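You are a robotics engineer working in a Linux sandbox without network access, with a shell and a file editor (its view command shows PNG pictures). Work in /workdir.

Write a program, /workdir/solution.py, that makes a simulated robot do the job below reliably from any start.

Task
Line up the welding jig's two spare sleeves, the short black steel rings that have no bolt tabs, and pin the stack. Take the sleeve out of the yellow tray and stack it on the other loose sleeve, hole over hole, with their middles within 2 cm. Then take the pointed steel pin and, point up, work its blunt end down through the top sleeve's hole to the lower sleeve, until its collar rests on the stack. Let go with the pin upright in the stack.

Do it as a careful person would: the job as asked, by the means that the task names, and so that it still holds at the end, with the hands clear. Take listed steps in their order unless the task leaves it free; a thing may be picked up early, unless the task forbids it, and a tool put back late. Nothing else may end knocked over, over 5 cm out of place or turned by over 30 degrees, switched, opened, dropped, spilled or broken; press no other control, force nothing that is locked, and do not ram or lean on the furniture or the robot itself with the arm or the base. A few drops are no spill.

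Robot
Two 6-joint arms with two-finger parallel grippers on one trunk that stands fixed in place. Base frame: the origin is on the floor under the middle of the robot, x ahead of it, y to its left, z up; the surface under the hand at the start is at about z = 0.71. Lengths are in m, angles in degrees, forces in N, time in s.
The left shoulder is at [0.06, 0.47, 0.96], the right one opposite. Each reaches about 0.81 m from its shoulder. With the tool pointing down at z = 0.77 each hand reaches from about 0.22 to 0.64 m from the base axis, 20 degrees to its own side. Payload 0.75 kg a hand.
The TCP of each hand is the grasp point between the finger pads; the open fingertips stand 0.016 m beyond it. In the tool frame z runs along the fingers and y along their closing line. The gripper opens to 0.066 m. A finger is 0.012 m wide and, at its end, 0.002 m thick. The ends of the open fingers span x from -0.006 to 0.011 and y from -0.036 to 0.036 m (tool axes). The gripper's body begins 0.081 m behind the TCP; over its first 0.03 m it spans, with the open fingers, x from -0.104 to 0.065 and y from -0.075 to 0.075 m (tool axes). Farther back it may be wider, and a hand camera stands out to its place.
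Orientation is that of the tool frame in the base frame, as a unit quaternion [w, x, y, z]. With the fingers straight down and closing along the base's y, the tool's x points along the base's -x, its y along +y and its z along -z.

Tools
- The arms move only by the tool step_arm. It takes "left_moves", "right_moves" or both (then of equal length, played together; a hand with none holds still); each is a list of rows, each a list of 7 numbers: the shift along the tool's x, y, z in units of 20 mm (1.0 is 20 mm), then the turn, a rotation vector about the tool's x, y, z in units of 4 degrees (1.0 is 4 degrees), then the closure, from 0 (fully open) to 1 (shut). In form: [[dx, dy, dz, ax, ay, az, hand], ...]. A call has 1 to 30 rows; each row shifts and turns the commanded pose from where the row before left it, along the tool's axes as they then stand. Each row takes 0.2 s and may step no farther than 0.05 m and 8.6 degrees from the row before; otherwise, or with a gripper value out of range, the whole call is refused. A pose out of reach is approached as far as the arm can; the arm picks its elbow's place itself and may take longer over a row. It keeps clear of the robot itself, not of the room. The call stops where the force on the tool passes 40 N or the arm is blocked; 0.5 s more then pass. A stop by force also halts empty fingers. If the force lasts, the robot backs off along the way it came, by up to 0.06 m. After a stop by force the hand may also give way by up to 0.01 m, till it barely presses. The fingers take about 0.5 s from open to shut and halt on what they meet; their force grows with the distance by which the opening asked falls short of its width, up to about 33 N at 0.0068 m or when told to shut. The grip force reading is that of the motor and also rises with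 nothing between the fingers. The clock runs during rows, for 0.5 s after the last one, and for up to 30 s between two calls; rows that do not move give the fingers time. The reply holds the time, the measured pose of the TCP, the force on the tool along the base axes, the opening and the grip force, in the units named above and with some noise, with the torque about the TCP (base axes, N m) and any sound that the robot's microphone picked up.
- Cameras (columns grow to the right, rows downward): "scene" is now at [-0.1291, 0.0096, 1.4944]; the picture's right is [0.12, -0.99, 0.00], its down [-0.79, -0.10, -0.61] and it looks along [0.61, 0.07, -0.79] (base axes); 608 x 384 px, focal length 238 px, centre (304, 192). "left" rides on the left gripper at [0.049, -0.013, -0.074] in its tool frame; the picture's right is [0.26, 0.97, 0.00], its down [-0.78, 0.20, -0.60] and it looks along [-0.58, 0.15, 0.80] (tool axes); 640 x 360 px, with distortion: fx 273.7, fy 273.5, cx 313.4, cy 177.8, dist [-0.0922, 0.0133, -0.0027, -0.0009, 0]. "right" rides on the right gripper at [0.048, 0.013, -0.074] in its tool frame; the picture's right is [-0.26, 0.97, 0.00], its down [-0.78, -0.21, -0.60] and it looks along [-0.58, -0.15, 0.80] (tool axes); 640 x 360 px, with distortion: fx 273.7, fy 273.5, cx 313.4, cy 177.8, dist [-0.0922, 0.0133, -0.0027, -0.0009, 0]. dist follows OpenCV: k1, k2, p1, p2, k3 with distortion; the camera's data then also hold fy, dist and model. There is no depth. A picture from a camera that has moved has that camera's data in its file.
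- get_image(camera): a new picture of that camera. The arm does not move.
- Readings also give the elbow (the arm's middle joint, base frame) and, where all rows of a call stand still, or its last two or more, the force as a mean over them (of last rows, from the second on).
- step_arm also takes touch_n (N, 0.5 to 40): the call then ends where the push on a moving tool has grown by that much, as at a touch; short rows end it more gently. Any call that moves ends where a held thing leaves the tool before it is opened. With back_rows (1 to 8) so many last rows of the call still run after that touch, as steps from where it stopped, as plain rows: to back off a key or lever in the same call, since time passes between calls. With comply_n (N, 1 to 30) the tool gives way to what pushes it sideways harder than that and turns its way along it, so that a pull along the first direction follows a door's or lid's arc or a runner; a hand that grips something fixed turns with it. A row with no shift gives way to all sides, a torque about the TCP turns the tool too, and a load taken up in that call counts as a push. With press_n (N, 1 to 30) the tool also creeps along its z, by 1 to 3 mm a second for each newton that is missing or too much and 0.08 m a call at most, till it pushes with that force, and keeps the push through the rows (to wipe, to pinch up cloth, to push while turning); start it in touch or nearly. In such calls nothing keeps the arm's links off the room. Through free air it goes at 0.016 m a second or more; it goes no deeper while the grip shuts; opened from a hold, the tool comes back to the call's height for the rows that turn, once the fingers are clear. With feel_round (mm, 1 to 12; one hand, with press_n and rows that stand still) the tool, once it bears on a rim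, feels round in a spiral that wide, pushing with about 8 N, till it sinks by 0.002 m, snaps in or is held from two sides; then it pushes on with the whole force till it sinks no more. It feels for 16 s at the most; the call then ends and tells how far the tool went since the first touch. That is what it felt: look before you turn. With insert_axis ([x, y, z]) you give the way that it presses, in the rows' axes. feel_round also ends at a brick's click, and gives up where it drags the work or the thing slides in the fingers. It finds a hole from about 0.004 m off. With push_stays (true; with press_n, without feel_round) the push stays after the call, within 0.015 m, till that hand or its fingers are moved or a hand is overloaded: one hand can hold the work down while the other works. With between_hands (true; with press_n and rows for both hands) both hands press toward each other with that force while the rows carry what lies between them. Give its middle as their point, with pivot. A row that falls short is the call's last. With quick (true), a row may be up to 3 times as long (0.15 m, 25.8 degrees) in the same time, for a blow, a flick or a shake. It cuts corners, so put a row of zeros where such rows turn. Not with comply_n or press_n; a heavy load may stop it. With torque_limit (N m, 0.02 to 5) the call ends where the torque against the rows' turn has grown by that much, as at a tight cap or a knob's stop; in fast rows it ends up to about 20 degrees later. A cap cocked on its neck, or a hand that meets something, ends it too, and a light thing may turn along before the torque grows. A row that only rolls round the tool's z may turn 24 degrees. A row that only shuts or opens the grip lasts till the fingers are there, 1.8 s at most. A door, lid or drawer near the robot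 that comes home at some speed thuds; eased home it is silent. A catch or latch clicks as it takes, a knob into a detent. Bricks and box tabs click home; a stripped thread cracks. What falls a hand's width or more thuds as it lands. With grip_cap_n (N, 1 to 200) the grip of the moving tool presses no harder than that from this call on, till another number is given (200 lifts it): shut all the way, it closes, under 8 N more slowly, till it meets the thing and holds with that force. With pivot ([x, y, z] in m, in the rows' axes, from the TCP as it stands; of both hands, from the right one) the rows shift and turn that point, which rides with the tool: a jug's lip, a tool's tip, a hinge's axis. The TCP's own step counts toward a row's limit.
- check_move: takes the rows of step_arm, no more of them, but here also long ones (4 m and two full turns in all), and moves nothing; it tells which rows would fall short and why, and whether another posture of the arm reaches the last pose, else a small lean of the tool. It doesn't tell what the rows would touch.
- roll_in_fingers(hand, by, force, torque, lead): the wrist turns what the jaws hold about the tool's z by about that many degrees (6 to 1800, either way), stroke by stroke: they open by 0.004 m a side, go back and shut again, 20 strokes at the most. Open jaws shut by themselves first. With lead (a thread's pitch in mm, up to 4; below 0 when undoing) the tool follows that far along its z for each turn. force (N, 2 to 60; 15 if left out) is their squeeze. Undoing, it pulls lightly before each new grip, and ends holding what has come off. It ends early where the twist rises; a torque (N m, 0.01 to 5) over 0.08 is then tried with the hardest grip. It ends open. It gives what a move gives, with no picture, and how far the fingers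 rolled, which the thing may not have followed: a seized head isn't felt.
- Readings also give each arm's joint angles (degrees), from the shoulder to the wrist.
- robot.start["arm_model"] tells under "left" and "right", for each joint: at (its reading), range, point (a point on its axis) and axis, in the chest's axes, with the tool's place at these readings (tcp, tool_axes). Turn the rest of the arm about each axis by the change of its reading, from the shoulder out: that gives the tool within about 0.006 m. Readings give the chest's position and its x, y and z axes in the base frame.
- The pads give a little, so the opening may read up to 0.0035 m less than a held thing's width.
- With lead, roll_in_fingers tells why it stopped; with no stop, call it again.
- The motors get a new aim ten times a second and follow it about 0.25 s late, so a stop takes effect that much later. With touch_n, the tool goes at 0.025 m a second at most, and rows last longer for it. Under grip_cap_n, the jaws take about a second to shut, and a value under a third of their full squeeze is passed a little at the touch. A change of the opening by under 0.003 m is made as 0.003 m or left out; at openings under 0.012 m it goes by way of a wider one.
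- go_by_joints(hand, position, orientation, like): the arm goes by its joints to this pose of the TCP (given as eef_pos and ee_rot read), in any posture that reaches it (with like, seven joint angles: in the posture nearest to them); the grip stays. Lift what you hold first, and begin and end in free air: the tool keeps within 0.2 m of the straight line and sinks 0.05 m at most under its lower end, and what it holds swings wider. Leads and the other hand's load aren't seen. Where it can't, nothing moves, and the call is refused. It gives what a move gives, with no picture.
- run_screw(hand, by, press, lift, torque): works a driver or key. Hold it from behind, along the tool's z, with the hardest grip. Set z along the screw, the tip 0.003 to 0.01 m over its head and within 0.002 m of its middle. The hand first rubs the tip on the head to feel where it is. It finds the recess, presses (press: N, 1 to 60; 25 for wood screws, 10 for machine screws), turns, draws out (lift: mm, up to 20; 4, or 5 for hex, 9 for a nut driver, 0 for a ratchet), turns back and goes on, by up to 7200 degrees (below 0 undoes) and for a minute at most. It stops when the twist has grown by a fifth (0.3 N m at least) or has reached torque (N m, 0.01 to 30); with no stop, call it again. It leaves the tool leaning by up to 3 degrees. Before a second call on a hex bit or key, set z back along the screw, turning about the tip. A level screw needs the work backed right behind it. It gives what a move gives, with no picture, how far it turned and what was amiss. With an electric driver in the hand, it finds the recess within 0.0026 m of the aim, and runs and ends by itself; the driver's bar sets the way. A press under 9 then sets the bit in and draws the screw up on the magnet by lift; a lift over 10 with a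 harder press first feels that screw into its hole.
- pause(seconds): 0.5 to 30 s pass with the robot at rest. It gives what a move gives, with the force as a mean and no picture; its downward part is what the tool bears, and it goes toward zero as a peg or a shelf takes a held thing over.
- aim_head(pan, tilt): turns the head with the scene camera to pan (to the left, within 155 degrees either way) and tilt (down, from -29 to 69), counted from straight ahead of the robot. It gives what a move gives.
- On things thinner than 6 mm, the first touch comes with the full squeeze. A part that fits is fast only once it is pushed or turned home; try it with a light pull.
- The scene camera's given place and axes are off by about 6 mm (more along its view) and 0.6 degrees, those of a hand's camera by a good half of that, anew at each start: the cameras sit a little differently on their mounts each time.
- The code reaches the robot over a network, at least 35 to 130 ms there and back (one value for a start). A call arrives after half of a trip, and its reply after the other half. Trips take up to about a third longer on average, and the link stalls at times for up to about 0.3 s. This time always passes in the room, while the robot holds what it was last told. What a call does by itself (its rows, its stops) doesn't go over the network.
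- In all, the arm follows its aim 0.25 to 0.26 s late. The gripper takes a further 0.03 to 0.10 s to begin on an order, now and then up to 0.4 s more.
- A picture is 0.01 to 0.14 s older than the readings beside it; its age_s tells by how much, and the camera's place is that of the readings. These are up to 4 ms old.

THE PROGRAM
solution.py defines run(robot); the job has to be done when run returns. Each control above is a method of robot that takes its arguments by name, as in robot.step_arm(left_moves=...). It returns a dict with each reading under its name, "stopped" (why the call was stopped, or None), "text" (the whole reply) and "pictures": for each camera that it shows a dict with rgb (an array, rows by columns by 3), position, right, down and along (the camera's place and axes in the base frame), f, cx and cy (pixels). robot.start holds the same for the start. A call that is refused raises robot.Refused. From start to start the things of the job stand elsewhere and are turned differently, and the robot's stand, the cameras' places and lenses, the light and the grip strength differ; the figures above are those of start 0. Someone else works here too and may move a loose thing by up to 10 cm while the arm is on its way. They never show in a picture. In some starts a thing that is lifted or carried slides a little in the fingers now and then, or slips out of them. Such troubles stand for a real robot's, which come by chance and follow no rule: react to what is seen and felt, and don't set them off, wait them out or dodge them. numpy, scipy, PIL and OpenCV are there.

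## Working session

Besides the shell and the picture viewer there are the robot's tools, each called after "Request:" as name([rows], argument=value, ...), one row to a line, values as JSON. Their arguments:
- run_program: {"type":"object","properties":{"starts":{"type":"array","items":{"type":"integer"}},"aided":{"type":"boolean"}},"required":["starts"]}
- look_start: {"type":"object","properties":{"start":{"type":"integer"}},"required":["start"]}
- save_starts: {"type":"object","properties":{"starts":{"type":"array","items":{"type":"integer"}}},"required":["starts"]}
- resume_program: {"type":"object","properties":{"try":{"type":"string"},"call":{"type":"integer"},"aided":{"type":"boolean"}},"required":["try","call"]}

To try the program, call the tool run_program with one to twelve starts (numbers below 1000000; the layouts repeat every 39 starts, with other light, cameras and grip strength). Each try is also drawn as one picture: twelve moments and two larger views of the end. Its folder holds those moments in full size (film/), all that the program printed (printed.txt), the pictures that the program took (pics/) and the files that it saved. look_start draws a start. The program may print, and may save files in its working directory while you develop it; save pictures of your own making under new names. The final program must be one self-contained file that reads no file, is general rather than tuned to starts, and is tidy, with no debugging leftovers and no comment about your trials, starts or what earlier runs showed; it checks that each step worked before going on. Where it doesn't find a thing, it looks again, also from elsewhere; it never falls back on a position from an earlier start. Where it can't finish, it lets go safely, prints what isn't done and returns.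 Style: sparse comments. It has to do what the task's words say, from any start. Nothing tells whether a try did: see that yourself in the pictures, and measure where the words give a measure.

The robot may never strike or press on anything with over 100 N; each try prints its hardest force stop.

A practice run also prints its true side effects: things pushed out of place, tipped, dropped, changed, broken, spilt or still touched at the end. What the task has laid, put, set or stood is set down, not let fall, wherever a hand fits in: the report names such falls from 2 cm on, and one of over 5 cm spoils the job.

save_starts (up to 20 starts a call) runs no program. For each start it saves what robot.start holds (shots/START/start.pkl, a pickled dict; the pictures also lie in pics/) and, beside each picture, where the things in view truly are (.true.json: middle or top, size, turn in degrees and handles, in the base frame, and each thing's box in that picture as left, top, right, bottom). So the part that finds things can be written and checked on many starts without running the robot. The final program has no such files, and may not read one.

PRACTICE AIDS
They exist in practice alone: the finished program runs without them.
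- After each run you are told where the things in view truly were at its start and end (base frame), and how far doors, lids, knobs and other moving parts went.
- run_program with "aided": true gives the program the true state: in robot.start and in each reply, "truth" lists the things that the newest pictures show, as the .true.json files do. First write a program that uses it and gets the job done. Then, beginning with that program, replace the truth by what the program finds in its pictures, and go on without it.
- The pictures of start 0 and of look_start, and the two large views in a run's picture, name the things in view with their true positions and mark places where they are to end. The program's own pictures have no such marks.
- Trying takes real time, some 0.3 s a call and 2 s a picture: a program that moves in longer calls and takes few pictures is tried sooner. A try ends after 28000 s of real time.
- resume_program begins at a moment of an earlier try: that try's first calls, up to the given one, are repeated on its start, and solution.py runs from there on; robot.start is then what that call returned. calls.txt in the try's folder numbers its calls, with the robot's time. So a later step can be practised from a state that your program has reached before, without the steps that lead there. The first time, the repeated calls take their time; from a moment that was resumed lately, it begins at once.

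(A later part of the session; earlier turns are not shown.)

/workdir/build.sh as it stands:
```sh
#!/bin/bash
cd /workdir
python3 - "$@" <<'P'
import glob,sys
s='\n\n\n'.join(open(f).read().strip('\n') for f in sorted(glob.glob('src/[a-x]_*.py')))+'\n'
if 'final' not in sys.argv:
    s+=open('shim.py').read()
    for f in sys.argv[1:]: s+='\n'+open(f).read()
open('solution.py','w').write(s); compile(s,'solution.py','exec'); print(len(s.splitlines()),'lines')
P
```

```bash
cd /workdir; sed -n 1,290p src/d_job.py
```

```text
# Poses (x, y, z, heading, lean) of the left tool that sweep the bench and vary every wrist joint.
SWEEP = [(0.38, 0.17, 0.91, 0, -25), (0.36, 0.15, 0.94, 10, -30), (0.42, 0.14, 0.91, -35, 30),
         (0.41, 0.14, 0.88, -60, -10), (0.24, 0.01, 0.88, -10, -15), (0.29, 0.03, 0.90, -110, -20),
         (0.37, 0.04, 0.88, -115, -15), (0.36, -0.03, 0.87, -120, 30), (0.37, 0.08, 0.87, -105, 30),
         (0.38, 0.31, 0.88, -150, -25), (0.39, 0.34, 0.91, -145, -25), (0.33, 0.27, 0.89, -110, -20)]
SLEEVE_GRIP, PIN_GRIP = 0.017, 0.0525
SLIDES = [(0, 5), (0, 12), (0.006, 12), (0.012, 12), (0.018, 12), (0.006, 30)]  # depth, and search width in pixels
LEANS = (-42, -36, -30, -15, 0, 15, 30, 36, 42, 48, 54)
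CARRY = 28
STEPS, SETBACKS = 70, 16


def resting(shape, spot, yaw, tilt):
    """A part on a spot of the bench, with its axis tipped toward a heading."""
    part = Part(shape, frame(spot, rot(UP * yaw) @ rot([0, tilt, 0])))
    points = part.points()
    return Part(shape, frame(spot - np.r_[points[:, :2].mean(axis=0), points[:, 2].min()]) @ part.local)


def pad_at(point, axes):
    return frame(point - axes @ PAD, axes)


def hold_for(part, lean):
    """A hold is a part's pose in the tool frame; this one comes of gripping it, standing, with this lean."""
    return inverse(pad_at(UP * (PIN_GRIP if part.shape is PIN else SLEEVE_GRIP), leaning(0, lean)))


def lean_of(hold):
    """The lean of the tool at which a part, so held, is upright."""
    return np.arctan2(-hold[0, 2], -hold[2, 2])


def handy(hold):
    """Whether a part, so held, can be set upright under the eye of the hand's camera."""
    return abs(hold[1, 2]) < 0.3 and 0 < lean_of(hold) < 56 * DEG


def above_collar(hold):
    return apply(inverse(hold), PAD)[2] > COLLAR_TOP


def width_of(part, hold):
    if part.shape is PIN:
        return 0.018 if above_collar(hold) else 0.015
    return SLEEVE_HEIGHT if abs(hold[1, 2]) > 0.7 else 2 * SLEEVE_RADIUS


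def standing(hold, foot, heading):
    """The tool's pose that stands a part, so held, upright on a point."""
    axes = leaning(heading, lean_of(hold))
    axes = rot(turn_between(axes @ hold[:3, 2], UP)) @ axes
    return frame(foot - axes @ hold[:3, 3], axes)


def fallen_grips(part):
    """Grips on a fallen part, each with a cost; those that serve only to carry it elsewhere cost over CARRY."""
    on_head, floor = part.axis[2] < -0.9, part.points()[:, 2].min()
    if part.shape is PIN:
        turns = (0, 180, 20, 200, -20, 160)
        ways = [*product([0.058], turns, LEANS, (0, -12, 12)), *product([0.012], turns, (-15, 0, 15), (0, -12, 12))]
    elif on_head:
        ways = product([0.012], range(0, 360, 15), LEANS, [0])
    else:
        ways = [*product([0.015], (0, 180), LEANS, (0, -12, 12, -24, 24)), *product([0.015], (90, 270), LEANS, [0])]
    for height, turn, lean, roll in ways:
        axes = rot(part.axis * roll * DEG) @ leaning(np.arctan2(part.axis[1], part.axis[0]) + turn * DEG, lean * DEG)
        pose = pad_at(part.at(height), axes)
        fingers = (FINGER + [0, width_of(part, inverse(pose) @ part.pose) / 2 + 0.007, 0])
        rise = max(floor + 0.003 - apply(pose, np.vstack([fingers, fingers * [1, -1, 1]]))[:, 2].min(), 0)
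        angle = np.arccos(-axes[:, 2] @ part.axis) / DEG - 90 * on_head  # the lean that would set it on its next side
        if part.shape is PIN:
            angle = angle - 46 if height > COLLAR_TOP else 90  # held lightly above the collar, it swings so far by itself
        cost = (max(angle - 44, 0) / 4) ** 2 if angle < 61 else CARRY + (lean / 20) ** 2
        if rise < 0.01:
            yield cost + abs(roll) / 5 + 6 * (turn % 90 != 0 and not on_head), raised(pose, rise)


def ways_down(part):
    """Lists of holds by which to set a held part on the bench: to stand, to lie, and to stand on its head."""
    hold, corners = part.local, apply(part.local, np.vstack(part.pieces()))
    for tilt, play in ((0, 0), (98, 15)) if part.shape is PIN else ((0, 24), (90, 20), (180, 20)):
        holds = [hold] if tilt == 0 and abs(hold[1, 2]) < 0.4 else []
        errors = {lean: abs(np.arccos(leaning(0, lean * DEG)[2] @ hold[:3, 2]) / DEG - tilt) for lean in range(-44, 53, 8)}
        for lean in sorted(errors, key=lambda lean: errors[lean] + 0.2 * abs(lean - 10))[:3]:
            if errors[lean] < play:
                axes = leaning(0, lean * DEG)
                points = corners @ axes.T
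                holds.append(frame(np.r_[points[:, :2].mean(axis=0), points[:, 2].min()] @ axes, axes.T))
        yield tilt, holds


def clearance(tool, points, opening=OPENING):
    """About the least distance from the hand to the points, negative if they are inside it."""
    local = np.c_[apply(inverse(tool), points), np.ones(len(points))]
    local[:, 1] = np.abs(local[:, 1])
    pieces = ((local - [0, opening / 2, 0, 0], FINGER_FACES), (local, PALM_FACES), (local, BODY_FACES))
    return min((where @ faces.T).max(axis=1).min() for where, faces in pieces)


def rests(part, ring, height, play):
    """Whether a part stands with its foot at this height of a ring, on its axis to within the play."""
    return (not part.holder and part.upright and level_distance(part.foot, ring.foot) < play
            and abs(part.foot[2] - ring.at(height)[2]) < 0.006)


class Job:
    def __init__(self, robot):
        self.hand, self.idle = Hand(robot, "left"), Hand(robot, "right")
        self.upper = self.lower = self.pin = self.held = self.trouble = None
        self.tray, self.far_limit = np.array([TABLE * UP]), 0.48
        self.bushes, self.lost, self.overview, self.failed_grips = [], [], [], []
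        self.steps = self.setbacks = 0

    def things(self, *without):
        parts = (self.pin, self.upper, self.lower, *self.bushes)
        return [part for part in parts if part and part not in without and part not in self.lost]

    def obstacles(self, *without):
        return np.vstack([self.tray] + [part.points()[::4] for part in self.things(self.held, *without)])

    # Looking

    def sweep(self):
        hand, views = self.hand, []
        hand.rise(TABLE + 0.15)
        self.idle.park()
        for x, y, z, heading, lean in SWEEP:
            hand.go(frame((x, y * hand.mirror, z), leaning(heading * DEG * hand.mirror, lean * DEG)))
            views.append(hand.look())
        if not hand.calibrated and not hand.calibrate(views):
            raise Trouble("the hand's camera could not be calibrated")
        return views

    def viewpoint(self, points, options):
        """Of these (cost, pose) options, the best for seeing the points that the hand can get to, or None."""
        view, ranked = copy(self.hand.view), []
        mask = view.mask([self.held] if self.held else [])
        for cost, pose in options:
            view.pose, cost = pose @ self.hand.mount, cost + 40 * max(self.hand.stretch(pose) - 0.57, 0)
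            ranked.append((cost - view.shows(apply(inverse(view.pose), points), mask).mean(), len(ranked), pose))
        return next((pose for cost, _, pose in sorted(ranked)
                     if cost < -0.1 and self.hand.solve(pose) is not None and self.clear([pose])
                     and self.hand.accepts([pose], 0.01) and self.way_to(pose)), None)

    def look_around(self, point):
        """Pictures of the bench around a point, from as many sides as the hand gets to."""
        hand, views = self.hand, [self.hand.look()]
        area = point * [1, 1, 0] + np.vstack([circle(radius, TABLE + 0.02, 12) for radius in (0.02, 0.05, 0.1)])
        for heading in hand.bearing(point) + np.arange(150, -151, -60) * DEG * hand.mirror:
            way = np.array([np.cos(heading), np.sin(heading)])
            poses = [frame([*point[:2] - back * way, TABLE + 0.14], leaning(heading, lean * DEG))
                     for back, lean in product((0.0, 0.06, 0.12, 0.18), (-10, 5, 20, 35))]
            pose = self.viewpoint(area, [(2 * abs(level_distance((pose @ hand.mount)[:3, 3], point) - 0.12), pose)
                                         for pose in poses if DECK_EDGE + 0.04 < pose[0, 3] < self.far_limit])
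            if pose is not None:
                self.travel(pose)
                views.append(hand.look())
        return views

    def survey(self):
        """Find the sleeves, the pin and the tray; pictures from farther out are added if the sweep is not enough."""
        views = self.overview = self.sweep()
        for closer in ((0.42, -0.1, TABLE), (0.55, 0.15, TABLE), (0.33, 0.2, TABLE), None):
            rings, pin = find_rings(views)
            if pin:
                parts = [pin, *rings]
                plain = [ring for ring in rings if norm(ring.foot - pin.foot) > 0.02 and not has_tabs(ring, views, parts)]
                inside = [ring for ring in plain if in_tray(ring, views, parts)]
                outside = [ring for ring in plain if ring not in inside]
                if inside and outside:
                    break
            if closer is None:
                raise Trouble("the sleeves and the pin were not all found")
            views += self.look_around(np.array(closer))
        self.tray, self.far_limit = find_tray(views, inside[0].foot), pin.foot[0] + 0.05  # the jig rises behind the pin
        self.upper, self.lower, self.pin = inside[0], outside[0], pin
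        self.bushes = [ring for ring in rings if ring not in (self.upper, self.lower)]

    def search(self, part):
        """Look for a part around the place where it was last seen, then all over the bench; else leave it to the other hand."""
        views = [] if self.hand.calibrated else self.sweep()
        views += self.look_around(part.middle)
        for span in (0.2, 0.4):
            views = views + self.sweep() if span > 0.2 else views
            for found in sightings(part.shape, views, part.middle, span, self.things())[:2]:
                close = views
                if found.match < 0.75 or level_distance(found.middle, part.middle) > 0.1:
                    close = views + self.look_around(found.middle)
                    found = next(iter(sightings(part.shape, close, found.middle, 0.06, self.things())), None)
                if found and found.match > 0.6:
                    part.local, part.sunk = found.local, found.sunk
                    self.lost.remove(part)
                    if part is self.upper and part.sunk and all(level_distance(part.foot, ring.foot) > 0.025
                                                                for ring in (self.lower, *self.bushes)):
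                        self.lower.local = frame(part.foot - SLEEVE_HEIGHT * UP)  # the stack was moved as a whole
                    elif in_tray(part, close, self.things(part)):
                        self.tray = find_tray(close, part.foot)
                    return
        if not self.held:
            self.change_hands()
        raise Trouble("a part was not found again")

    def track(self, part, view, reach, shifts=(0,)):
        """Measure a part on the bench afresh, and tell whether it is close to where it was, or to one of these shifts."""
        others, start = part.hidden_by(self.things()), part.local
        shown, along, tilt = part.share_shown(view, others), 0.001, 1 * DEG
        if shown < 0.08:
            return True
        if part.upright:
            start = turn_about(part.foot, turn_between(part.axis, UP)) @ start
            along, tilt = 0.003 if shown > 0.6 else 0.0002, (1.0 if part.shape is PIN else 0.1) * DEG
        for shift in shifts:
            fitted = Part(part.shape, frame(shift) @ start, part.sunk)
            if fitted.fit([view], 0.01, along, tilt, reach, others) > (0.7 if np.any(shift) else 0.5):
                part.local = fitted.local
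                return True
        return False

    def follow(self, view, reach, part, *beneath):
        """Track a part, which has to be seen, and the ones that bear it."""
        before, shifts = part.foot, (0, *circle(0.012, 0, 6), *circle(0.024, 0, 12))
        if not self.track(part, view, reach, shifts):
            self.lost.append(part)
            raise Trouble("a part is not where it was")
        for other in beneath:
            self.track(other, view, 8, (0, part.foot - before))
        if norm(part.foot - before) > 0.014:
            raise Trouble("a part has moved")

    def track_held(self, view, *behind):
        """Measure how the held part sits in the fingers; it may have slid down or swung in them."""
        part, best = self.held, None
        slides = [(frame(-depth * view.tool[2, :3]), reach) for depth, reach in SLIDES]
        swings = [(turn_about(PAD, [0, angle * DEG, 0]), 20) for angle in range(20, 360, 20)]
        for moves, enough in ((slides, 0.5), (swings, 0.65)):
            for move, reach in moves:
                fitted = copy(part)
                fitted.local = move @ part.local
                fitted.fit([view], 0.003, 0.005, (1 if part.sunk else 4) * DEG, reach, behind)
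                if best is None or fitted.match > best.match + 0.05:
                    best = fitted
                if best.match > 0.85:
                    break
            if best.match > enough:
                if not behind or norm_max(best.points() - part.points()) > 0.0007:
                    part.local = best.local
                return
        raise BadHold("the held part is not where it was in the fingers")

    # Planning

    def strain(self, pose, obstacles, width):
        """How awkward it is to come to a pose along the fingers and to rise from it; None if it can't be done."""
        hand, poses = self.hand, [pose, backed(pose, 0.035), backed(pose, 0.07), raised(pose, 0.06)]
        stretch, headroom = max(map(hand.stretch, poses)), apply(pose, BODY)[:, 2].min() - TABLE
        if stretch > hand.REACH or headroom < -0.004:
            return None
        room = min(clearance(p, obstacles, width + 0.014) for p in poses)
        joints = [hand.solve(p) for p in poses[:1] + poses[2:]] if room > -0.003 else [None]
        if any(q is None or q[4] < 13 * DEG for q in joints):
            return None
        excess = [abs(joints[0][5]) / (50 * DEG), (28 * DEG - min(q[4] for q in joints)) / (10 * DEG),
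                  (stretch - 0.555) / 0.012, (0.014 - min(room, headroom)) / 0.005, (0.003 - room) / 0.001]
        repeats = sum(norm(difference(pose, failed) / LOOSE) < 6 for failed in self.failed_grips)
        return np.sum(np.maximum(excess, 0) ** 2) + 40 * repeats

    def allowed(self, pose):
        return self.hand.accepts([raised(backed(pose, 0.07), 0.08), backed(pose, 0.07), pose, raised(pose, 0.06)], 0.012)

    def postures(self, part, hold, foot):
        """Headings from which a part, so held, can be stood on a point, with their costs, best first."""
        obstacles = self.obstacles(part)
        obstacles = obstacles[np.linalg.norm((obstacles - foot)[:, :2], axis=1) > 0.024]
        headings = self.hand.bearing(foot) + np.arange(-180, 180, 10) * DEG
        costs = [self.strain(standing(hold, foot, heading), obstacles, width_of(part, hold)) for heading in headings]
        return sorted((cost, heading) for cost, heading in zip(costs, headings) if cost is not None)

    def plan(self, part, holds, feet):
        """The best of these holds for standing a part on all the points, with a heading for the first; or None."""
        options = [(hold, [self.postures(part, hold, foot) for foot in feet]) for hold in holds]
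        while options := [option for option in options if all(option[1])]:
            hold, lists = min(options, key=lambda option: sum(found[0][0] for found in option[1])
                              + ((lean_of(option[0]) - 23 * DEG) / (10 * DEG)) ** 2)
            for foot, found in zip(feet, lists):
                if not self.allowed(standing(hold, foot, found[0][1])):
                    found.pop(0)
                    break
            else:
                return hold, lists[0][0][1]
```

```bash
cd /workdir; sed -n 290,570p src/d_job.py
```

```text
                return hold, lists[0][0][1]
        return None

    def standing_grip(self, part, destination):
        """The tool's pose for a grip on a standing part that also serves at its destination, or None."""
        found = self.plan(part, [hold_for(part, lean * DEG) for lean in range(14, 55, 4)], [part.foot, destination])
        return found and standing(found[0], part.foot, found[1])

    def righting_grip(self, part, obstacles, most=np.inf):
        """The tool's pose for a grip that brings a fallen part upright, or else one to carry it by; or None."""
        options = []
        for cost, pose in fallen_grips(part):
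            strain = self.strain(pose, obstacles, width_of(part, inverse(pose) @ part.pose)) if cost < most else None
            if strain is not None:
                options.append((cost + strain, len(options), pose))
        return next((pose for cost, _, pose in sorted(options) if cost < most and self.allowed(pose)), None)

    def spare_places(self):
        return free_spots(self.overview, self.obstacles(), self.far_limit, self.hand, self.idle)

    def way_down(self):
        """A hold, place and heading for setting the held part on the bench, so that it stands or can be stood up."""
        part, spots, obstacles, swapped = self.held, self.spare_places(), self.obstacles(), copy(self)
        swapped.hand = self.idle
        for tilt, holds in ways_down(part):
            fallback = None
            for hold, spot in product(holds, spots):
                for cost, heading in self.postures(part, hold, spot):
                    pose = standing(hold, spot, heading)
                    axis = pose[:3, :3] @ part.local[:3, 2]
                    laid = resting(part.shape, spot, np.arctan2(axis[1], axis[0]), tilt * DEG)
                    good = cost < 25 and (not tilt or any(job.righting_grip(laid, obstacles, 16) is not None
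                                                          for job in (self, swapped)))
                    if (good or not fallback) and self.allowed(pose):
                        fallback = hold, spot, heading
                        if good:
                            return fallback
            if fallback:
                return fallback
        raise Trouble("there is no place to set the part down")

    def clear(self, poses):
        """Whether the hand and its load keep clear of everything in these poses."""
        load = apply(self.held.local, np.vstack(self.held.pieces())[::4]) if self.held else FINGERTIP[None]
        carried, obstacles = np.vstack([apply(pose, load) for pose in poses]), self.obstacles()
        floor = np.where(carried[:, 0] < DECK_EDGE + 0.012, DECK_TOP + 0.02, TABLE + 0.05)
        return (np.all(carried[:, 2] > floor) and cdist(carried, obstacles).min() > 0.016
                and min(clearance(pose, obstacles) for pose in poses) > 0.015)

    def way_to(self, goal):
        """The poses over start and goal of the lowest way that clears everything, or None."""
        hand = self.hand
        for level in TABLE + np.arange(0.14 if self.lost or not self.pin else 0.07, 0.29, 0.015):
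            poses = [hand.lifted(pose, level) for pose in (hand.pose, goal)]
            ends = [hand.solve(pose, 0.02) for pose in poses]
            if (all(joints is not None for joints in ends) and self.clear([hand.forward(q) for q in np.linspace(*ends, 24)])
                    and hand.accepts(poses + [goal])):
                return poses
        return None

    def travel(self, goal):
        poses = self.way_to(goal)
        if not poses:
            raise Trouble("there is no clear way")
        self.hand.move(poses[0])
        self.hand.go(poses[1], goal, pace=0.02 if self.held else 0.03)

    def change_hands(self):
        self.hand.park()
        self.hand, self.idle = self.idle, self.hand

    # Handling

    def grasp(self, part, pose):
        """Grip a part with the tool in this pose, following it by eye, and lift it clear."""
        hand, hold = self.hand, inverse(pose) @ part.pose
        if not hand.calibrated:
            self.sweep()
        self.failed_grips.append(pose)
        self.travel(backed(pose, 0.07))
        tight = clearance(pose, self.obstacles(part), width_of(part, hold) + 0.016) < 0.002
        hand.grip(width_of(part, hold) + (0.01 if tight else 0.016))
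        lying_pin = part.shape is PIN and not part.upright
        for distance in (0.03, 0.0, 0.0) if part.upright else (0.04, 0.025, 0.012, 0.0, 0.0):
            self.follow(hand.look(), 20 if distance > 0.025 else 8, part)
            goal = raised(backed(part.pose @ inverse(hold), distance), 0.005 * lying_pin)
            hand.move(goal, PAD, LOOSE if distance else SNUG)
        if lying_pin:
            hand.sink(goal, PAD, 0.013)
        hand.grip(0)
        part.hand_over(hand)
        self.held = part
        if abs(hand.gap - width_of(part, hold)) > 0.0045:
            self.let_go()
            raise Trouble("the grip missed")
        self.failed_grips.pop()
        depth, part.sunk = SLEEVE_HEIGHT * (part.sunk == COLLAR_TOP), 0.0
        level = part.foot[2] + depth + 0.012
        if lying_pin:
            part.local = turn_about(PAD, turn_between(part.local[:3, 2], unit(part.local[:3, 2] * [1, 0, 1]))) @ part.local
        if lying_pin and above_collar(hold):
            hand.grip(0, LIGHT)
            hand.lift(PAD, 0.055)
            hand.grip(0)
            part.local = turn_about(PAD, [0, np.sign(hold[0, 2]) * 50 * DEG, 0]) @ part.local
        self.hoist(level)

    def take(self, part, destination=None):
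        """Pick a part up with a hand that can finish the step with it, or else with one that can pass it on."""
        if self.hand.side != "left":
            self.change_hands()
        for direct in (True, True, False, False):
            if not part.upright:
                pose = self.righting_grip(part, self.obstacles(part), CARRY if direct else np.inf)
            else:
                pose = self.standing_grip(part, destination if direct and destination is not None else self.spare_places()[0])
            if pose is not None:
                return self.grasp(part, pose)
            self.change_hands()
        self.lost.append(part)
        raise Trouble("neither hand can grip the part")

    def hoist(self, level):
        """Raise the held part straight up till its foot is seen to be at this level."""
        hand, part = self.hand, self.held
        for _ in range(3):
            hand.lift(part.local[:3, 3], level - part.foot[2])
            self.track_held(hand.look())
            if part.foot[2] > level - 0.004:
                return
        raise Trouble("the part does not come up")

    def line_up(self, ring, *beneath):
        """Bring the held part just over a ring, axis on axis; returns the tool's heading."""
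        hand, part = self.hand, self.held
        _, heading = self.plan(part, [part.local], [ring.at(SLEEVE_HEIGHT)]) or (None, None)
        if heading is None:
            raise BadHold("no posture of the arm reaches the ring")
        over = standing(part.local, ring.at(SLEEVE_HEIGHT + 0.035), heading)
        shifts = [rot(UP * heading) @ [-back, side, 0] for back, side in product((0, 0.02, 0.04, 0.06), np.arange(-4, 5) * 0.02)]
        vantage = self.viewpoint(ring.points(), [(2 * norm(shift), frame(shift) @ over) for shift in shifts])
        if vantage is None:
            raise BadHold("the ring cannot be seen past the held part")
        self.travel(vantage)
        for gap, reach, tolerance in ((0.016, 20, LOOSE), (0.006, 10, SNUG), (None, 6, None)):
            view = hand.look()
            self.track_held(view, *([ring] if part.shape is SLEEVE else []))
            self.follow(view, reach, ring, *beneath)
            if gap:
                hand.move(standing(part.local, ring.at(SLEEVE_HEIGHT + gap), heading), part.local[:3, 3], tolerance)
        return heading

    def seat(self, point, heading, sunk):
        """Lower the held part till it is felt and seen to rest with its foot on a point, and let go."""
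        hand, part = self.hand, self.held
        for _ in range(2):
            goal = standing(part.local, point, heading)
            height = hand.sink(goal, part.local[:3, 3], 0.006)
            if height < -0.006:
                break
            hand.nudge(raised(goal, height), part.local[:3, 3])
            part.sunk = sunk
            self.track_held(hand.look())
            if abs(part.foot[2] - point[2]) < 0.004:
                return self.let_go()
        part.sunk = 0.0
        raise Trouble("the part did not come to rest on its seat")

    def let_go(self):
        hand = self.hand
        self.held.hand_over(None)
        self.held = None
        hand.grip(OPENING)
        hand.move(backed(hand.pose, 0.04))

    def put_aside(self):
        hand, part = self.hand, self.held
        hold, spot, heading = self.way_down()
        self.travel(standing(hold, spot + 0.03 * UP, heading))
        hand.sink(standing(hold, spot, heading), hold[:3, 3], 0.02)
        self.lost.append(part)
        self.let_go()

    # The job

    def stack(self):
        if not self.held:
            self.take(self.upper, self.lower.at(SLEEVE_HEIGHT))
        heading = self.line_up(self.lower)
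        self.seat(self.lower.at(SLEEVE_HEIGHT), heading, SEAM)
        self.follow(self.hand.look(), 8, self.upper, self.lower)

    def insert(self):
        pin, upper, lower = self.pin, self.upper, self.lower
        if not self.held:
            self.take(pin, upper.at(SLEEVE_HEIGHT))
        heading = self.line_up(upper, lower)
        if self.hand.sink(standing(pin.local, upper.at(SLEEVE_HEIGHT), heading), pin.local[:3, 3], 0.008) > -0.007:
            raise Trouble("the pin missed the hole")
        self.seat(upper.foot * UP + lower.foot * [1, 1, 0], heading, COLLAR_TOP)
        self.follow(self.hand.look(), 8, pin, upper, lower)

    def stacked(self):
        return (self.pin and self.lower.upright and abs(self.lower.foot[2] - TABLE) < 0.012
                and rests(self.upper, self.lower, SLEEVE_HEIGHT, 0.007 if self.pin_in(self.upper) else 0.004))

    def pin_in(self, sleeve):
        return rests(self.pin, sleeve, 0, 0.005)

    def advance(self):
        """Take the next step; True once the job is done."""
        fallen = [part for part in self.things(self.held, *self.bushes) if not part.upright]
        if self.pin is None:
            self.survey()
        elif self.lost:
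            self.search(self.lost[0])
        elif self.held and (fallen or self.held is not (self.pin if self.stacked() else self.upper)
                            or not handy(self.held.local)):
            self.put_aside()
        elif fallen:
            self.take(fallen[-1])
        elif self.stacked():
            return self.pin_in(self.upper) or self.insert()
        elif not self.held and (self.pin_in(self.upper) or self.pin_in(self.lower)):
            self.take(self.pin)
        else:
            self.stack()

    def recover(self, trouble):
        """Bring the hand into the clear after a step that failed."""
        hand, part = self.hand, self.held
        hand.send([hand.joints])
        if part:
            hand.grip(0)
        if part and hand.gap < 0.006:
            part.hand_over(None)
            self.held = None
            self.lost.append(part)
            hand.grip(OPENING)
        elif part and isinstance(trouble, BadHold):
            hand.lift(part.local[:3, 3], TABLE + 0.085 - part.foot[2])
            self.put_aside()
        elif part:
            self.hoist(TABLE + 0.075)

    def set_down_here(self):
        hand, part = self.hand, self.held
        hand.sink(raised(hand.pose, TABLE - part.points()[:, 2].min()), part.local[:3, 3], 0.02)
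        self.let_go()

    def attempt(self, step, *arguments):
        """Run a step, and keep what went wrong in it as the trouble at hand."""
        self.trouble, self.steps = None, self.steps + 1
        try:
            return step(*arguments)
        except (Trouble, self.hand.robot.Refused, ValueError) as trouble:
            print(f"{step.__name__}: {trouble}")
            self.trouble, self.setbacks = trouble, self.setbacks + 1


def run(robot):
    job, done = Job(robot), False
    while not done and job.steps < STEPS and job.setbacks < SETBACKS:
        if job.trouble:
            job.attempt(job.recover, job.trouble)
        else:
            done = job.attempt(job.advance)
    if done:
        print("Done: the sleeves are stacked and pinned.")
    else:
        for step in (job.put_aside, job.set_down_here):
            if job.held:
                job.attempt(step)
        print("Not done:", "the pin is not in the stack." if job.stacked() else "the sleeves are neither stacked nor pinned.")
    job.attempt(job.hand.rise, TABLE + 0.17)
```

```bash
cd /workdir; cat shim.py; cat exp9.py; cat kinds.txt; cat res.py; sed -n 322,345p src/a_base.py
```

```text
# ---- dev shim ----
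import pickle as _pk, time as _time, traceback as _tb, sys as _sys, types as _types, os as _os
np.set_printoptions(suppress=True, linewidth=220, precision=2)
_LOG, _MOV = [], []
_look, _run, _send = Hand.look, run, Hand.send
_N = {"calls": 0, "all": 0}
class _Proxy:
    def __init__(self, robot): self._r, self.start, self.Refused = robot, robot.start, robot.Refused
    def __getattr__(self, name):
        f = getattr(self._r, name)
        def g(*a, **k):
            _N["all"] += 1
            _N["last"] = f(*a, **k)
            return _N["last"]
        return g
def _mod():
    m = _types.ModuleType("solmod"); _sys.modules["solmod"] = m
    for k, v in list(globals().items()):
        if isinstance(v, type) and k in ("Hand", "Job", "Part", "View"): v.__module__ = "solmod"; setattr(m, k, v)
class _P(_pk.Pickler):
    def persistent_id(self, o): return "PIN" if o is PIN else "SLEEVE" if o is SLEEVE else "robot" if isinstance(o, _Proxy) else None
class _U(_pk.Unpickler):
    def persistent_load(self, k): return {"PIN": PIN, "SLEEVE": SLEEVE, "robot": _N["robot"]}[k]
def checkpoint(job, name):
    _mod(); _P(open(f"ck_{name}.pkl", "wb")).dump((job, _N["all"], _N["start"])); print("checkpoint", name, "call", _N["all"])
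def restore(path):
    _mod(); job, _N["all"], _N["start"] = _U(open("/workdir/runs/" + path, "rb")).load(); return job
def _dev_look(self):
    d = self.robot.get_image(camera=self.side)
    v = View(d["pictures"][self.side], self)
    v.index = len(_LOG); self.view = v
    _LOG.append(dict(side=self.side, pic=d["pictures"][self.side], joints=self.joints.copy(), gap=self.gap, truth=d.get("truth"),
                     bias=self.bias.copy(), mount=self.mount.copy(), where=_sys._getframe(1).f_code.co_name, fits=[]))
    return v
Hand.look = _dev_look
_fit = Part.fit
def _dev_fit(self, views, *a, **k):
    m = _fit(self, views, *a, **k)
    if len(views) <= 3:
        for v in views:
            if hasattr(v, "index") and v.index < len(_LOG):
                _LOG[v.index]["fits"].append(("pin" if self.shape is PIN else "sleeve", self.local.copy(), self.holder is not None, m, id(self)))
    return m
Part.fit = _dev_fit
exec(open("/workdir/devhooks.py").read())
def run(robot):
    _N["robot"], _N["start"] = _Proxy(robot), robot.start
    try:
        globals().get("experiment", _run)(_N["robot"])
    except Exception:
        print(_tb.format_exc())
    finally:
        _pk.dump((_N["start"], _LOG), open("log.pkl", "wb")); _pk.dump(_MOV, open("mov.pkl", "wb"))
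KINDS = eval(open("/workdir/kinds.txt").read())
def experiment(robot):
    seed = int(abs(robot.start["left_eef_pos"][0] * 1e4) + abs(robot.start["right_eef_pos"][1] * 1e8)) + KINDS.get("seed", 0)
    rng = np.random.default_rng(seed)
    todo = {p: KINDS[p][rng.integers(len(KINDS[p]))] for p in ("upper", "pin")}
    print(todo); _say(todo)
    line_up, survey = Job.line_up, Job.survey
    def surveyed(job):
        survey(job)
        job.from_ = {"upper": job.upper.foot, "pin": job.pin.foot}
        if todo["upper"] == "relay":
            hand, low = job.hand, job.lower
            al = Job.allowed
            Job.allowed = lambda j, pose: al(j, pose) and not (j.hand is hand and level_distance(pose[:3, 3], low.foot) < 0.04)
            st = Job.strain
            Job.strain = lambda j, pose, *a: None if j.hand is hand and level_distance(pose[:3, 3], low.foot) < 0.04 else st(j, pose, *a)
    Job.survey = surveyed
    def sabotage(job, ring, *a):
        hand, part = job.hand, job.held
        name = _nm(job, part); kind, todo[name] = todo[name], None
        if kind == "bad": raise BadHold("pretended")
        if kind in ("drop", "tilt"):
            a0 = job.from_[name]
            for _ in range(20):
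                spot = a0 + (job.lower.foot - a0) * rng.uniform(0.0 if name == "upper" else 0.15, 0.8)
                f = job.plan(part, [part.local], [spot + .05 * UP])
                if f: break
            pose = standing(part.local, spot + 0.055 * UP, f[1]); job.travel(pose)
            if kind == "tilt":
                for _ in range(30):
                    p = frame(hand.pose[:3, 3], rot(UP * f[1]) @ rot([rng.uniform(-.5, .5), 0, 0]) @ leaning(0, lean_of(part.local) - rng.uniform(20, 50) * DEG))
                    if hand.solve(p) is not None and hand.stretch(p) < .58 and hand.accepts([p], .012): hand.go(p); break
            hand.grip(OPENING); pose = hand.pose; hand.rise(TABLE + .13); hand.grip(0)
            t = [(t["name"], t["centre"], t.get("tilt")) for t in hand.robot.get_image(camera="scene")["truth"] if t["name"] in ("spare bush", "locating pin")]
            _say("dropped", name, t)
            raise Trouble("pretended slip")
        return line_up(job, ring, *a)
    Job.line_up = sabotage
    _run(robot)
{"upper":[None],"pin":["tilt","drop"]}
import sys,glob,re
# condensed log
for d in sorted(glob.glob(f'/workdir/runs/{sys.argv[1]}')):
    L=open(d+'/dev.txt').read().splitlines()
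    if len(sys.argv)>2: L=L[int(sys.argv[2]):int(sys.argv[3])]
    print('#####',d.split('/')[-1]); last=[]
    for l in L:
        if re.match(r'\s+(lift|move) |  ! (advance|recover|search|travel) |== recover|    grip 0\.0',l) and not (l.startswith('  ! advance') and not last[-1].startswith('  !')): continue
        l=re.sub(r'the left arm did not get there: |; the commanded pose is now the measured one|\(the readings are from after the stop\)','',l)
        l=re.sub(r'm \[([^\]]*)\]',lambda m:'m %.2f'%max(map(float,m.group(1).split(','))) if m.group(1) else '',l); l=re.sub(r'\s+',' ',l).replace('.0,',',').replace('.0]',']')
        k=re.sub(r'(call|view) \d+','',l)
        if last[-6:].count(k)<1: print(l[:200])
        last.append(k)
        start = self.local.copy()
        up = UP if self.holder else start[2, :3]
        vertical, level = np.outer(up, up), np.eye(3) - np.outer(up, up)
        trust = block_diag(level / across ** 2 + vertical / along ** 2,
                           (level / tilt ** 2 + vertical / (15 * DEG) ** 2)[:2, :2], 400.0)
        bloom, self.match = 0.0, 0.0
        for span in (reach, reach, 0.6 * reach, 0.4 * reach, 3, 2.5, 2.5):
            span = max(span, 2.5)
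            rows = [self.edge_rows(view, span, others) for view in views]
            rows = [row for row in rows if row is not None]
            if not rows:
                return 0.0
            slopes, gaps, weights = (np.concatenate(column) for column in zip(*rows))
            back = inverse(self.local) @ start
            prior = np.r_[back[:3, 3], rotvec(back[:3, :3])[:2], 0]
            step = np.r_[np.zeros(5), bloom]
            for width in np.geomspace(span / 2, max(span / 6, 0.5), 6):
                weight = weights / (1 + ((gaps - slopes @ step) / width) ** 2) ** 2 / max(width, 1.0) ** 2
                step = np.linalg.solve(slopes.T * weight @ slopes + trust, slopes.T * weight @ gaps + trust @ prior)
            self.local, bloom = self.local @ frame(step[:3], rot([step[3], step[4], 0])), step[5]
            self.match = float(np.mean((np.abs(gaps - slopes @ step) < 1.0) & (weights > 0.1)))
        return self.match

    def edge_rows(self, view, reach, others):
```

```bash
cd /workdir; cp -r src src_bak4; ./build.sh; python3 res.py 032_start38 | head -80
```

```text
1449 lines
##### 032_start38
{'upper': None, 'pin': 'tilt'}
== advance, call 0
cal True [ 0. -0.04 0.06 -0.25 0.03 -0.5 ]
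survey [('pin', [480, 32, 709]), ('upper', [281, 82, 712]), ('lower', [332, -31, 709]), ('?', [480, 32, 709]), ('?', [480, -47, 709])]
plan left (14, -50.3)
 v12 upper [280.5 83. 713.1] m 1.00 
 v13 upper [280.7 83.2 712.4] m 1.00 
 v14 upper [280.7 83.2 712.1] m 0.85 
 grip 0 0.0399
 v15 held [ 8.8 0.4 22.8] ax [13.8 -0.4] m 0.94 gap 0.0399 z 728.0
plan left (13.8, -61.5)
 v16 held [ 8.8 0.4 22.8] ax [13.8 -0.4] m 0.96 gap 0.0399 z 767.5
 v16 lower [331.4 -30.4 708.3] m 0.96 rel [-54.28 -23.46 29.13]
 v17 held [ 8.8 0.4 22.8] ax [13.8 -0.4] m 0.96 gap 0.0399 z 755.5
 v17 lower [332.3 -30.3 707.7] m 0.76 rel [-1.27 -3.16 17.8 ]
 v18 held [ 8.8 0.4 22.8] ax [13.8 -0.4] m 0.93 gap 0.0399 z 742.8
 v18 lower [332.1 -30.2 707.6] m 0.77 rel [-0.12 -0.52 5.14]
 sink 13 [-0.98 1.09 0.27 0.12 0.24 -0.17] lag 0.50 0.03
 v19 held [ 8.7 0.5 22.9] ax [14.1 -0.7] m 0.92 gap 0.0399 z 737.5
 let go at [332.08 -31.23 737.52] [-0. -0. 1.]
 v20 upper [331.5 -31.3 737.6] m 0.97 
 v20 lower [332.3 -30.4 707.6] m 0.85 
== advance, call 94
plan left (22, -46.2)
 v21 pin [482.1 30.9 707.1] m 0.99 
 v22 pin [482.3 31.3 707.2] m 0.98 
 v23 pin [482. 31.5 707.6] m 0.99 
 grip 0 0.0171
 v24 held [22.3 0.6 54.7] ax [21.4 0.2] m 0.96 gap 0.0171 z 753.5
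plan left (21.4, -53.7)
 grip 0 0.0
dropped pin [('spare bush', [0.331, -0.034, 0.755], 0), ('spare bush', [0.331, -0.033, 0.725], 0), ('locating pin', [0.473, -0.099, 0.722], 98)]
 ! advance pretended slip view 24 call 135
== advance, call 140
 sightings 7 [(0.77, [476, -96, 719], [-0.6, -0.8, -0.3]), (0.7, [482, -87, 722], [0.8, 0.6, -0])]
 sightings 10 [(0.91, [474, -98, 721], [-0.7, -0.7, -0.2]), (0.65, [483, -88, 721], [0.7, 0.7, 0.1])]
search pin [474. -98. 721.] [-0.66 -0.74 -0.15] 0.0 view 34
hand right
cal True [ 0. -0.14 -0.04 -3.13 1.69 -1.77]
 v47 pin [502.4 -76.5 727.5] m 0.85 
 v48 pin [501.5 -77.4 728.6] m 0.90 
 v49 pin [501.4 -77.6 729.3] m 0.90 
 v50 pin [501.4 -77.8 729.7] m 0.93 
 v51 pin [500.8 -78.5 730.1] m 0.88 
 sink 14 [-0.79 -0.37 5.77 -0.14 -0.16 0.19] lag 1.38 0.67
 grip 0 0.0171
 grip 0 0.0179 1
 v52 held [-17.2 2.1 60.1] ax [-30.9 1.9] m 0.53 gap 0.0171 z 736.5
 v53 held [-17. 2. 60.1] ax [-30.8 1.9] m 0.54 gap 0.0171 z 742.2
== advance, call 267
put_aside pin
 way down lean -31 [ 0.39 -0.12 0.71] heading -23 axis [-0. -0. 1.]
 sink 39 [ 3.21 1.49 20.3 0.35 -0.63 0.06] lag 0.66 0.66
 let go at [ 386.79 -121.49 689.7 ] [0.01 0.01 1. ]
 sightings 7 [(0.89, [387, -125, 723], [0.9, -0.4, -0.1])]
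search pin [ 387. -125. 723.] [ 0.91 -0.39 -0.15] 0.0 view 60
hand left
hand right
 v61 pin [ 349.5 -108.5 728.6] m 0.88 
 v62 pin [ 349.2 -108.1 728.4] m 0.80 
 v63 pin [ 349.1 -108.4 728.3] m 0.82 
 v64 pin [ 348.7 -108.2 728.1] m 0.83 
 v65 pin [ 348.5 -108.4 728. ] m 0.83 
 sink 10 [-0.55 -1.03 6.15 -0.28 -0. -0.44] lag 0.75 0.41
 grip 0 0.0171
 grip 0 0.0175 1
 v66 held [ 2.7 -0.2 71.1] ax [ 0.5 -0.5] m 1.00 gap 0.0171 z 726.2
 v67 held [ 2.7 -0.2 70.8] ax [ 0.3 -0.5] m 1.00 gap 0.0171 z 743.4
== advance, call 409
plan right (0.3, 58.3)
 v68 held [ 2.6 -0.2 71. ] ax [ 0.3 -0.4] m 0.97 gap 0.0171 z 803.2
 v68 upper [333.1 -39.7 744.1] m 1.00 rel [ 33.53 -15.64 29.07]
 v68 lower [332.3 -30.4 707.6] m 1.00 rel [ 34.35 -24.93 65.52]
 v69 held [ 2.5 -0.3 70.7] ax [ 0.1 -0.4] m 0.88 gap 0.0171 z 792.9
 v69 upper [332.1 -39.8 744. ] m 0.97 rel [ 3.73 2.76 18.95]
 v69 lower [332.3 -30.4 707.6] m 0.00 rel [ 3.52 -6.64 55.29] MISS
 v70 held [ 2.5 -0.2 70.6] ax [ 0.1 -0.4] m 0.82 gap 0.0171 z 779.5
 v70 upper [332.1 -39.8 743.6] m 0.90 rel [-0.57 -0.81 5.81]
 v70 lower [332.3 -30.4 707.6] m 0.00 rel [ -0.77 -10.24 41.82] MISS
```

Request:
run_program(starts=[52,55,62,64,75,77,40,41,43,45,48,49], aided=true)

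```text
start 52: the program ran to its end; ended at 242 s after 393 calls; force stops 0; side effects: none; picture: runs/033_start52/film.png
truly, at the start (base frame, m): spare bush middle [0.23, 0.13, 0.729], turned -90.0 degrees; spare bush middle [0.228, -0.082, 0.725], turned -116.0 degrees; locating pin middle [0.43, 0.08, 0.75], turned -90.0 degrees; pin tray middle [0.25, 0.13, 0.727], turned -90.0 degrees; gusset bracket middle [0.55, 0.1, 0.728], turned -78.0 degrees; shim middle [0.4, -0.315, 0.711], turned -65.0 degrees; front right hand clamp middle [0.673, -0.169, 1.195], turned to -0.0 degrees (shut 0.0, open 75.0); shim middle [0.51, -0.375, 0.712], turned -125.0 degrees
truly, at the end (base frame, m): spare bush middle [0.228, -0.08, 0.755], turned -93.0 degrees; spare bush middle [0.228, -0.082, 0.725], turned -116.0 degrees; locating pin middle [0.228, -0.081, 0.78], turned -116.0 degrees; pin tray middle [0.25, 0.13, 0.727], turned -90.0 degrees; shim middle [0.4, -0.315, 0.711], turned -65.0 degrees; shim middle [0.51, -0.375, 0.712], turned -125.0 degrees; gusset bracket middle [0.55, 0.1, 0.728], turned -78.0 degrees
truly, parts that move: front right hand clamp turns from 0 (shut) to 75 (open) degrees: -0 at the start, -0 to -0 on the way, -0 at the end
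Done: the sleeves are stacked and pinned.

start 55: the program ran to its end; ended at 188 s after 180 calls; force stops 0; side effects: none; picture: runs/033_start55/film.png
truly, at the start (base frame, m): spare bush middle [0.33, 0.23, 0.729], turned -90.0 degrees; spare bush middle [0.434, -0.074, 0.725], turned 101.0 degrees; locating pin middle [0.53, 0.18, 0.75], turned -90.0 degrees; pin tray middle [0.35, 0.23, 0.727], turned -90.0 degrees; gusset bracket middle [0.65, 0.2, 0.728], turned -78.0 degrees; shim middle [0.5, -0.215, 0.711], turned -65.0 degrees; shim middle [0.61, -0.275, 0.712], turned -125.0 degrees
truly, at the end (base frame, m): spare bush middle [0.433, -0.075, 0.755], turned -54.0 degrees; spare bush middle [0.434, -0.074, 0.725], turned 101.0 degrees; locating pin middle [0.432, -0.075, 0.78], turned -140.0 degrees; shim middle [0.5, -0.215, 0.711], turned -65.0 degrees; pin tray middle [0.35, 0.23, 0.727], turned -90.0 degrees; shim middle [0.61, -0.275, 0.712], turned -125.0 degrees
Done: the sleeves are stacked and pinned.

start 62: the program ran to its end; ended at 194 s after 173 calls; force stops 0; side effects: none; picture: runs/033_start62/film.png
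truly, at the start (base frame, m): spare bush middle [0.43, 0.23, 0.729], turned -90.0 degrees; spare bush middle [0.421, -0.059, 0.725], turned 48.0 degrees; locating pin middle [0.63, 0.18, 0.75], turned -90.0 degrees; pin tray middle [0.45, 0.23, 0.727], turned -90.0 degrees; shim middle [0.6, -0.215, 0.711], turned -65.0 degrees; gusset bracket middle [0.75, 0.2, 0.728], turned -78.0 degrees
truly, at the end (base frame, m): spare bush middle [0.421, -0.061, 0.755], turned -146.0 degrees; spare bush middle [0.421, -0.059, 0.725], turned 48.0 degrees; locating pin middle [0.42, -0.06, 0.78], turned -119.0 degrees; shim middle [0.6, -0.215, 0.711], turned -65.0 degrees; pin tray middle [0.45, 0.23, 0.727], turned -90.0 degrees; shim middle [0.71, -0.275, 0.712], turned -125.0 degrees
Done: the sleeves are stacked and pinned.

start 64: the program ran to its end; ended at 192 s after 176 calls; force stops 0; side effects: none; picture: runs/033_start64/film.png
truly, at the start (base frame, m): spare bush middle [0.33, 0.18, 0.729], turned -90.0 degrees; spare bush middle [0.421, -0.009, 0.725], turned -154.0 degrees; locating pin middle [0.53, 0.13, 0.75], turned -90.0 degrees; pin tray middle [0.35, 0.18, 0.727], turned -90.0 degrees; shim middle [0.5, -0.265, 0.711], turned -65.0 degrees; gusset bracket middle [0.65, 0.15, 0.728], turned -78.0 degrees
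truly, at the end (base frame, m): spare bush middle [0.421, -0.009, 0.755], turned -96.0 degrees; spare bush middle [0.421, -0.009, 0.725], turned -154.0 degrees; locating pin middle [0.421, -0.009, 0.78], turned -107.0 degrees; pin tray middle [0.35, 0.18, 0.727], turned -90.0 degrees; shim middle [0.5, -0.265, 0.711], turned -65.0 degrees; gusset bracket middle [0.65, 0.15, 0.728], turned -78.0 degrees; shim middle [0.61, -0.325, 0.712], turned -125.0 degrees
Done: the sleeves are stacked and pinned.

start 75: the program ran to its end; ended at 168 s after 161 calls; force stops 0; side effects: none; picture: runs/033_start75/film.png
truly, at the start (base frame, m): spare bush middle [0.38, 0.28, 0.729], turned -90.0 degrees; spare bush middle [0.507, -0.038, 0.725], turned 158.0 degrees; locating pin middle [0.58, 0.23, 0.75], turned -90.0 degrees; pin tray middle [0.4, 0.28, 0.727], turned -90.0 degrees; shim middle [0.55, -0.165, 0.711], turned -65.0 degrees; gusset bracket middle [0.7, 0.25, 0.728], turned -78.0 degrees
truly, at the end (base frame, m): spare bush middle [0.506, -0.038, 0.755], turned -37.0 degrees; spare bush middle [0.507, -0.038, 0.725], turned 158.0 degrees; locating pin middle [0.505, -0.037, 0.78], turned -143.0 degrees; shim middle [0.55, -0.165, 0.711], turned -65.0 degrees; shim middle [0.66, -0.225, 0.712], turned -125.0 degrees; pin tray middle [0.4, 0.28, 0.727], turned -90.0 degrees; gusset bracket middle [0.7, 0.25, 0.728], turned -78.0 degrees
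Done: the sleeves are stacked and pinned.

start 77: the program ran to its end; ended at 179 s after 178 calls; force stops 0; side effects: none; picture: runs/033_start77/film.png
truly, at the start (base frame, m): spare bush middle [0.28, 0.08, 0.729], turned -90.0 degrees; spare bush middle [0.331, -0.033, 0.725], turned -105.0 degrees; locating pin middle [0.48, 0.03, 0.75], turned -90.0 degrees; pin tray middle [0.3, 0.08, 0.727], turned -90.0 degrees; gusset bracket middle [0.6, 0.05, 0.728], turned -78.0 degrees; shim middle [0.45, -0.365, 0.711], turned -65.0 degrees; shim middle [0.56, -0.425, 0.712], turned -125.0 degrees
truly, at the end (base frame, m): spare bush middle [0.33, -0.034, 0.755], turned -90.0 degrees; spare bush middle [0.331, -0.033, 0.725], turned -105.0 degrees; locating pin middle [0.33, -0.034, 0.78], turned -105.0 degrees; pin tray middle [0.3, 0.08, 0.727], turned -90.0 degrees; shim middle [0.45, -0.365, 0.711], turned -65.0 degrees; gusset bracket middle [0.6, 0.05, 0.728], turned -78.0 degrees; shim middle [0.56, -0.425, 0.712], turned -125.0 degrees
Done: the sleeves are stacked and pinned.

start 40: the program ran to its end; ended at 803 s after 740 calls; force stops 0; side effects: pin tray tipped; pin tray was pushed out of place; picture: runs/033_start40/film.png
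truly, at the start (base frame, m): spare bush middle [0.33, 0.23, 0.729], turned -90.0 degrees; spare bush middle [0.498, 0.009, 0.725], turned -25.0 degrees; locating pin middle [0.53, 0.18, 0.75], turned -90.0 degrees; shim middle [0.5, -0.215, 0.711], turned -65.0 degrees; pin tray middle [0.35, 0.23, 0.727], turned -90.0 degrees; shim middle [0.61, -0.275, 0.712], turned -125.0 degrees; gusset bracket middle [0.65, 0.2, 0.728], turned -78.0 degrees
truly, at the end (base frame, m): spare bush middle [0.39, 0.074, 0.734], turned -65.0 degrees; spare bush middle [0.498, 0.009, 0.725], turned -25.0 degrees; locating pin middle [0.53, 0.18, 0.75], turned -90.0 degrees; pin tray middle [0.37, 0.147, 0.782], turned -151.0 degrees; shim middle [0.5, -0.215, 0.711], turned -65.0 degrees; gusset bracket middle [0.65, 0.2, 0.728], turned -78.0 degrees; shim middle [0.61, -0.275, 0.712], turned -125.0 degrees
advance: the left arm did not get there: stopped in row 8 (left hand): the held thing left the tool; the commanded pose is now the measured one
advance: a part is not where it was
advance: a part was not found again
advance: a part was not found again
advance: a part was not found again
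advance: a part was not found again
advance: a part was not found again
advance: a part was not found again
advance: a part was not found again
advance: a part was not found again
advance: a part was not found again
advance: a part was not found again
advance: a part was not found again
advance: a part was not found again
advance: a part was not found again
advance: a part was not found again
Not done: the sleeves are neither stacked nor pinned.

start 41: the program ran to its end; ended at 175 s after 168 calls; force stops 0; side effects: none; picture: runs/033_start41/film.png
truly, at the start (base frame, m): spare bush middle [0.23, 0.18, 0.729], turned -90.0 degrees; spare bush middle [0.312, -0.146, 0.725], turned -78.0 degrees; locating pin middle [0.43, 0.13, 0.75], turned -90.0 degrees; shim middle [0.4, -0.265, 0.711], turned -65.0 degrees; pin tray middle [0.25, 0.18, 0.727], turned -90.0 degrees; shim middle [0.51, -0.325, 0.712], turned -125.0 degrees; gusset bracket middle [0.55, 0.15, 0.728], turned -78.0 degrees
truly, at the end (base frame, m): spare bush middle [0.311, -0.146, 0.755], turned 24.0 degrees; spare bush middle [0.312, -0.146, 0.725], turned -77.0 degrees; locating pin middle [0.311, -0.145, 0.78], turned -148.0 degrees; shim middle [0.4, -0.265, 0.711], turned -65.0 degrees; shim middle [0.51, -0.325, 0.712], turned -125.0 degrees; pin tray middle [0.25, 0.18, 0.727], turned -90.0 degrees; gusset bracket middle [0.55, 0.15, 0.728], turned -78.0 degrees
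Done: the sleeves are stacked and pinned.

start 43: the program ran to its end; ended at 173 s after 163 calls; force stops 0; side effects: none; picture: runs/033_start43/film.png
truly, at the start (base frame, m): spare bush middle [0.28, 0.18, 0.729], turned -90.0 degrees; spare bush middle [0.294, -0.003, 0.725], turned -58.0 degrees; locating pin middle [0.48, 0.13, 0.75], turned -90.0 degrees; pin tray middle [0.3, 0.18, 0.727], turned -90.0 degrees; gusset bracket middle [0.6, 0.15, 0.728], turned -78.0 degrees; shim middle [0.45, -0.265, 0.711], turned -65.0 degrees; gusset bracket middle [0.5, 0.69, 0.758], turned -90.0 degrees
truly, at the end (base frame, m): spare bush middle [0.294, -0.003, 0.755], turned -64.0 degrees; spare bush middle [0.294, -0.003, 0.725], turned -58.0 degrees; locating pin middle [0.293, -0.002, 0.78], turned -114.0 degrees; pin tray middle [0.3, 0.18, 0.727], turned -90.0 degrees; shim middle [0.45, -0.265, 0.711], turned -65.0 degrees; gusset bracket middle [0.6, 0.15, 0.728], turned -78.0 degrees; shim middle [0.56, -0.325, 0.712], turned -125.0 degrees
Done: the sleeves are stacked and pinned.

start 45: the program ran to its end; ended at 173 s after 170 calls; force stops 0; side effects: none; picture: runs/033_start45/film.png
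truly, at the start (base frame, m): spare bush middle [0.33, 0.13, 0.729], turned -90.0 degrees; spare bush middle [0.46, -0.107, 0.725], turned 0.0 degrees; locating pin middle [0.53, 0.08, 0.75], turned -90.0 degrees; pin tray middle [0.35, 0.13, 0.727], turned -90.0 degrees; shim middle [0.5, -0.315, 0.711], turned -65.0 degrees; gusset bracket middle [0.65, 0.1, 0.728], turned -78.0 degrees; shim middle [0.61, -0.375, 0.712], turned -125.0 degrees
truly, at the end (base frame, m): spare bush middle [0.458, -0.109, 0.755], turned -25.0 degrees; spare bush middle [0.46, -0.107, 0.725], turned 0.0 degrees; locating pin middle [0.459, -0.108, 0.78], turned -138.0 degrees; pin tray middle [0.35, 0.13, 0.727], turned -90.0 degrees; shim middle [0.5, -0.315, 0.711], turned -65.0 degrees; shim middle [0.61, -0.375, 0.712], turned -125.0 degrees
Done: the sleeves are stacked and pinned.

start 48: the program ran to its end; ended at 169 s after 162 calls; force stops 0; side effects: none; picture: runs/033_start48/film.png
truly, at the start (base frame, m): spare bush middle [0.38, 0.28, 0.729], turned -90.0 degrees; spare bush middle [0.432, -0.01, 0.725], turned 140.0 degrees; locating pin middle [0.58, 0.23, 0.75], turned -90.0 degrees; pin tray middle [0.4, 0.28, 0.727], turned -90.0 degrees; shim middle [0.55, -0.165, 0.711], turned -65.0 degrees; gusset bracket middle [0.7, 0.25, 0.728], turned -78.0 degrees; shim middle [0.66, -0.225, 0.712], turned -125.0 degrees
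truly, at the end (base frame, m): spare bush middle [0.432, -0.011, 0.755], turned -143.0 degrees; spare bush middle [0.432, -0.01, 0.725], turned 140.0 degrees; locating pin middle [0.431, -0.01, 0.78], turned -117.0 degrees; shim middle [0.55, -0.165, 0.711], turned -65.0 degrees; pin tray middle [0.4, 0.28, 0.727], turned -90.0 degrees; shim middle [0.66, -0.225, 0.712], turned -125.0 degrees
Done: the sleeves are stacked and pinned.

start 49: the program ran to its end; ended at 169 s after 172 calls; force stops 0; side effects: none; picture: runs/033_start49/film.png
truly, at the start (base frame, m): spare bush middle [0.23, 0.18, 0.729], turned -90.0 degrees; spare bush middle [0.333, -0.088, 0.725], turned 24.0 degrees; locating pin middle [0.43, 0.13, 0.75], turned -90.0 degrees; shim middle [0.4, -0.265, 0.711], turned -65.0 degrees; gusset bracket middle [0.55, 0.15, 0.728], turned -78.0 degrees; shim middle [0.51, -0.325, 0.712], turned -125.0 degrees; pin tray middle [0.25, 0.18, 0.727], turned -90.0 degrees; front right hand clamp middle [0.673, -0.119, 1.195], turned to -0.0 degrees (shut 0.0, open 75.0)
truly, at the end (base frame, m): spare bush middle [0.332, -0.089, 0.755], turned -3.0 degrees; spare bush middle [0.333, -0.088, 0.725], turned 24.0 degrees; locating pin middle [0.333, -0.088, 0.78], turned -111.0 degrees; shim middle [0.4, -0.265, 0.711], turned -65.0 degrees; pin tray middle [0.25, 0.18, 0.727], turned -90.0 degrees; shim middle [0.51, -0.325, 0.712], turned -125.0 degrees; gusset bracket middle [0.55, 0.15, 0.728], turned -78.0 degrees
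truly, parts that move: front right hand clamp turns from 0 (shut) to 75 (open) degrees: -0 at the start, -0 to -0 on the way, -0 at the end
Done: the sleeves are stacked and pinned.
```

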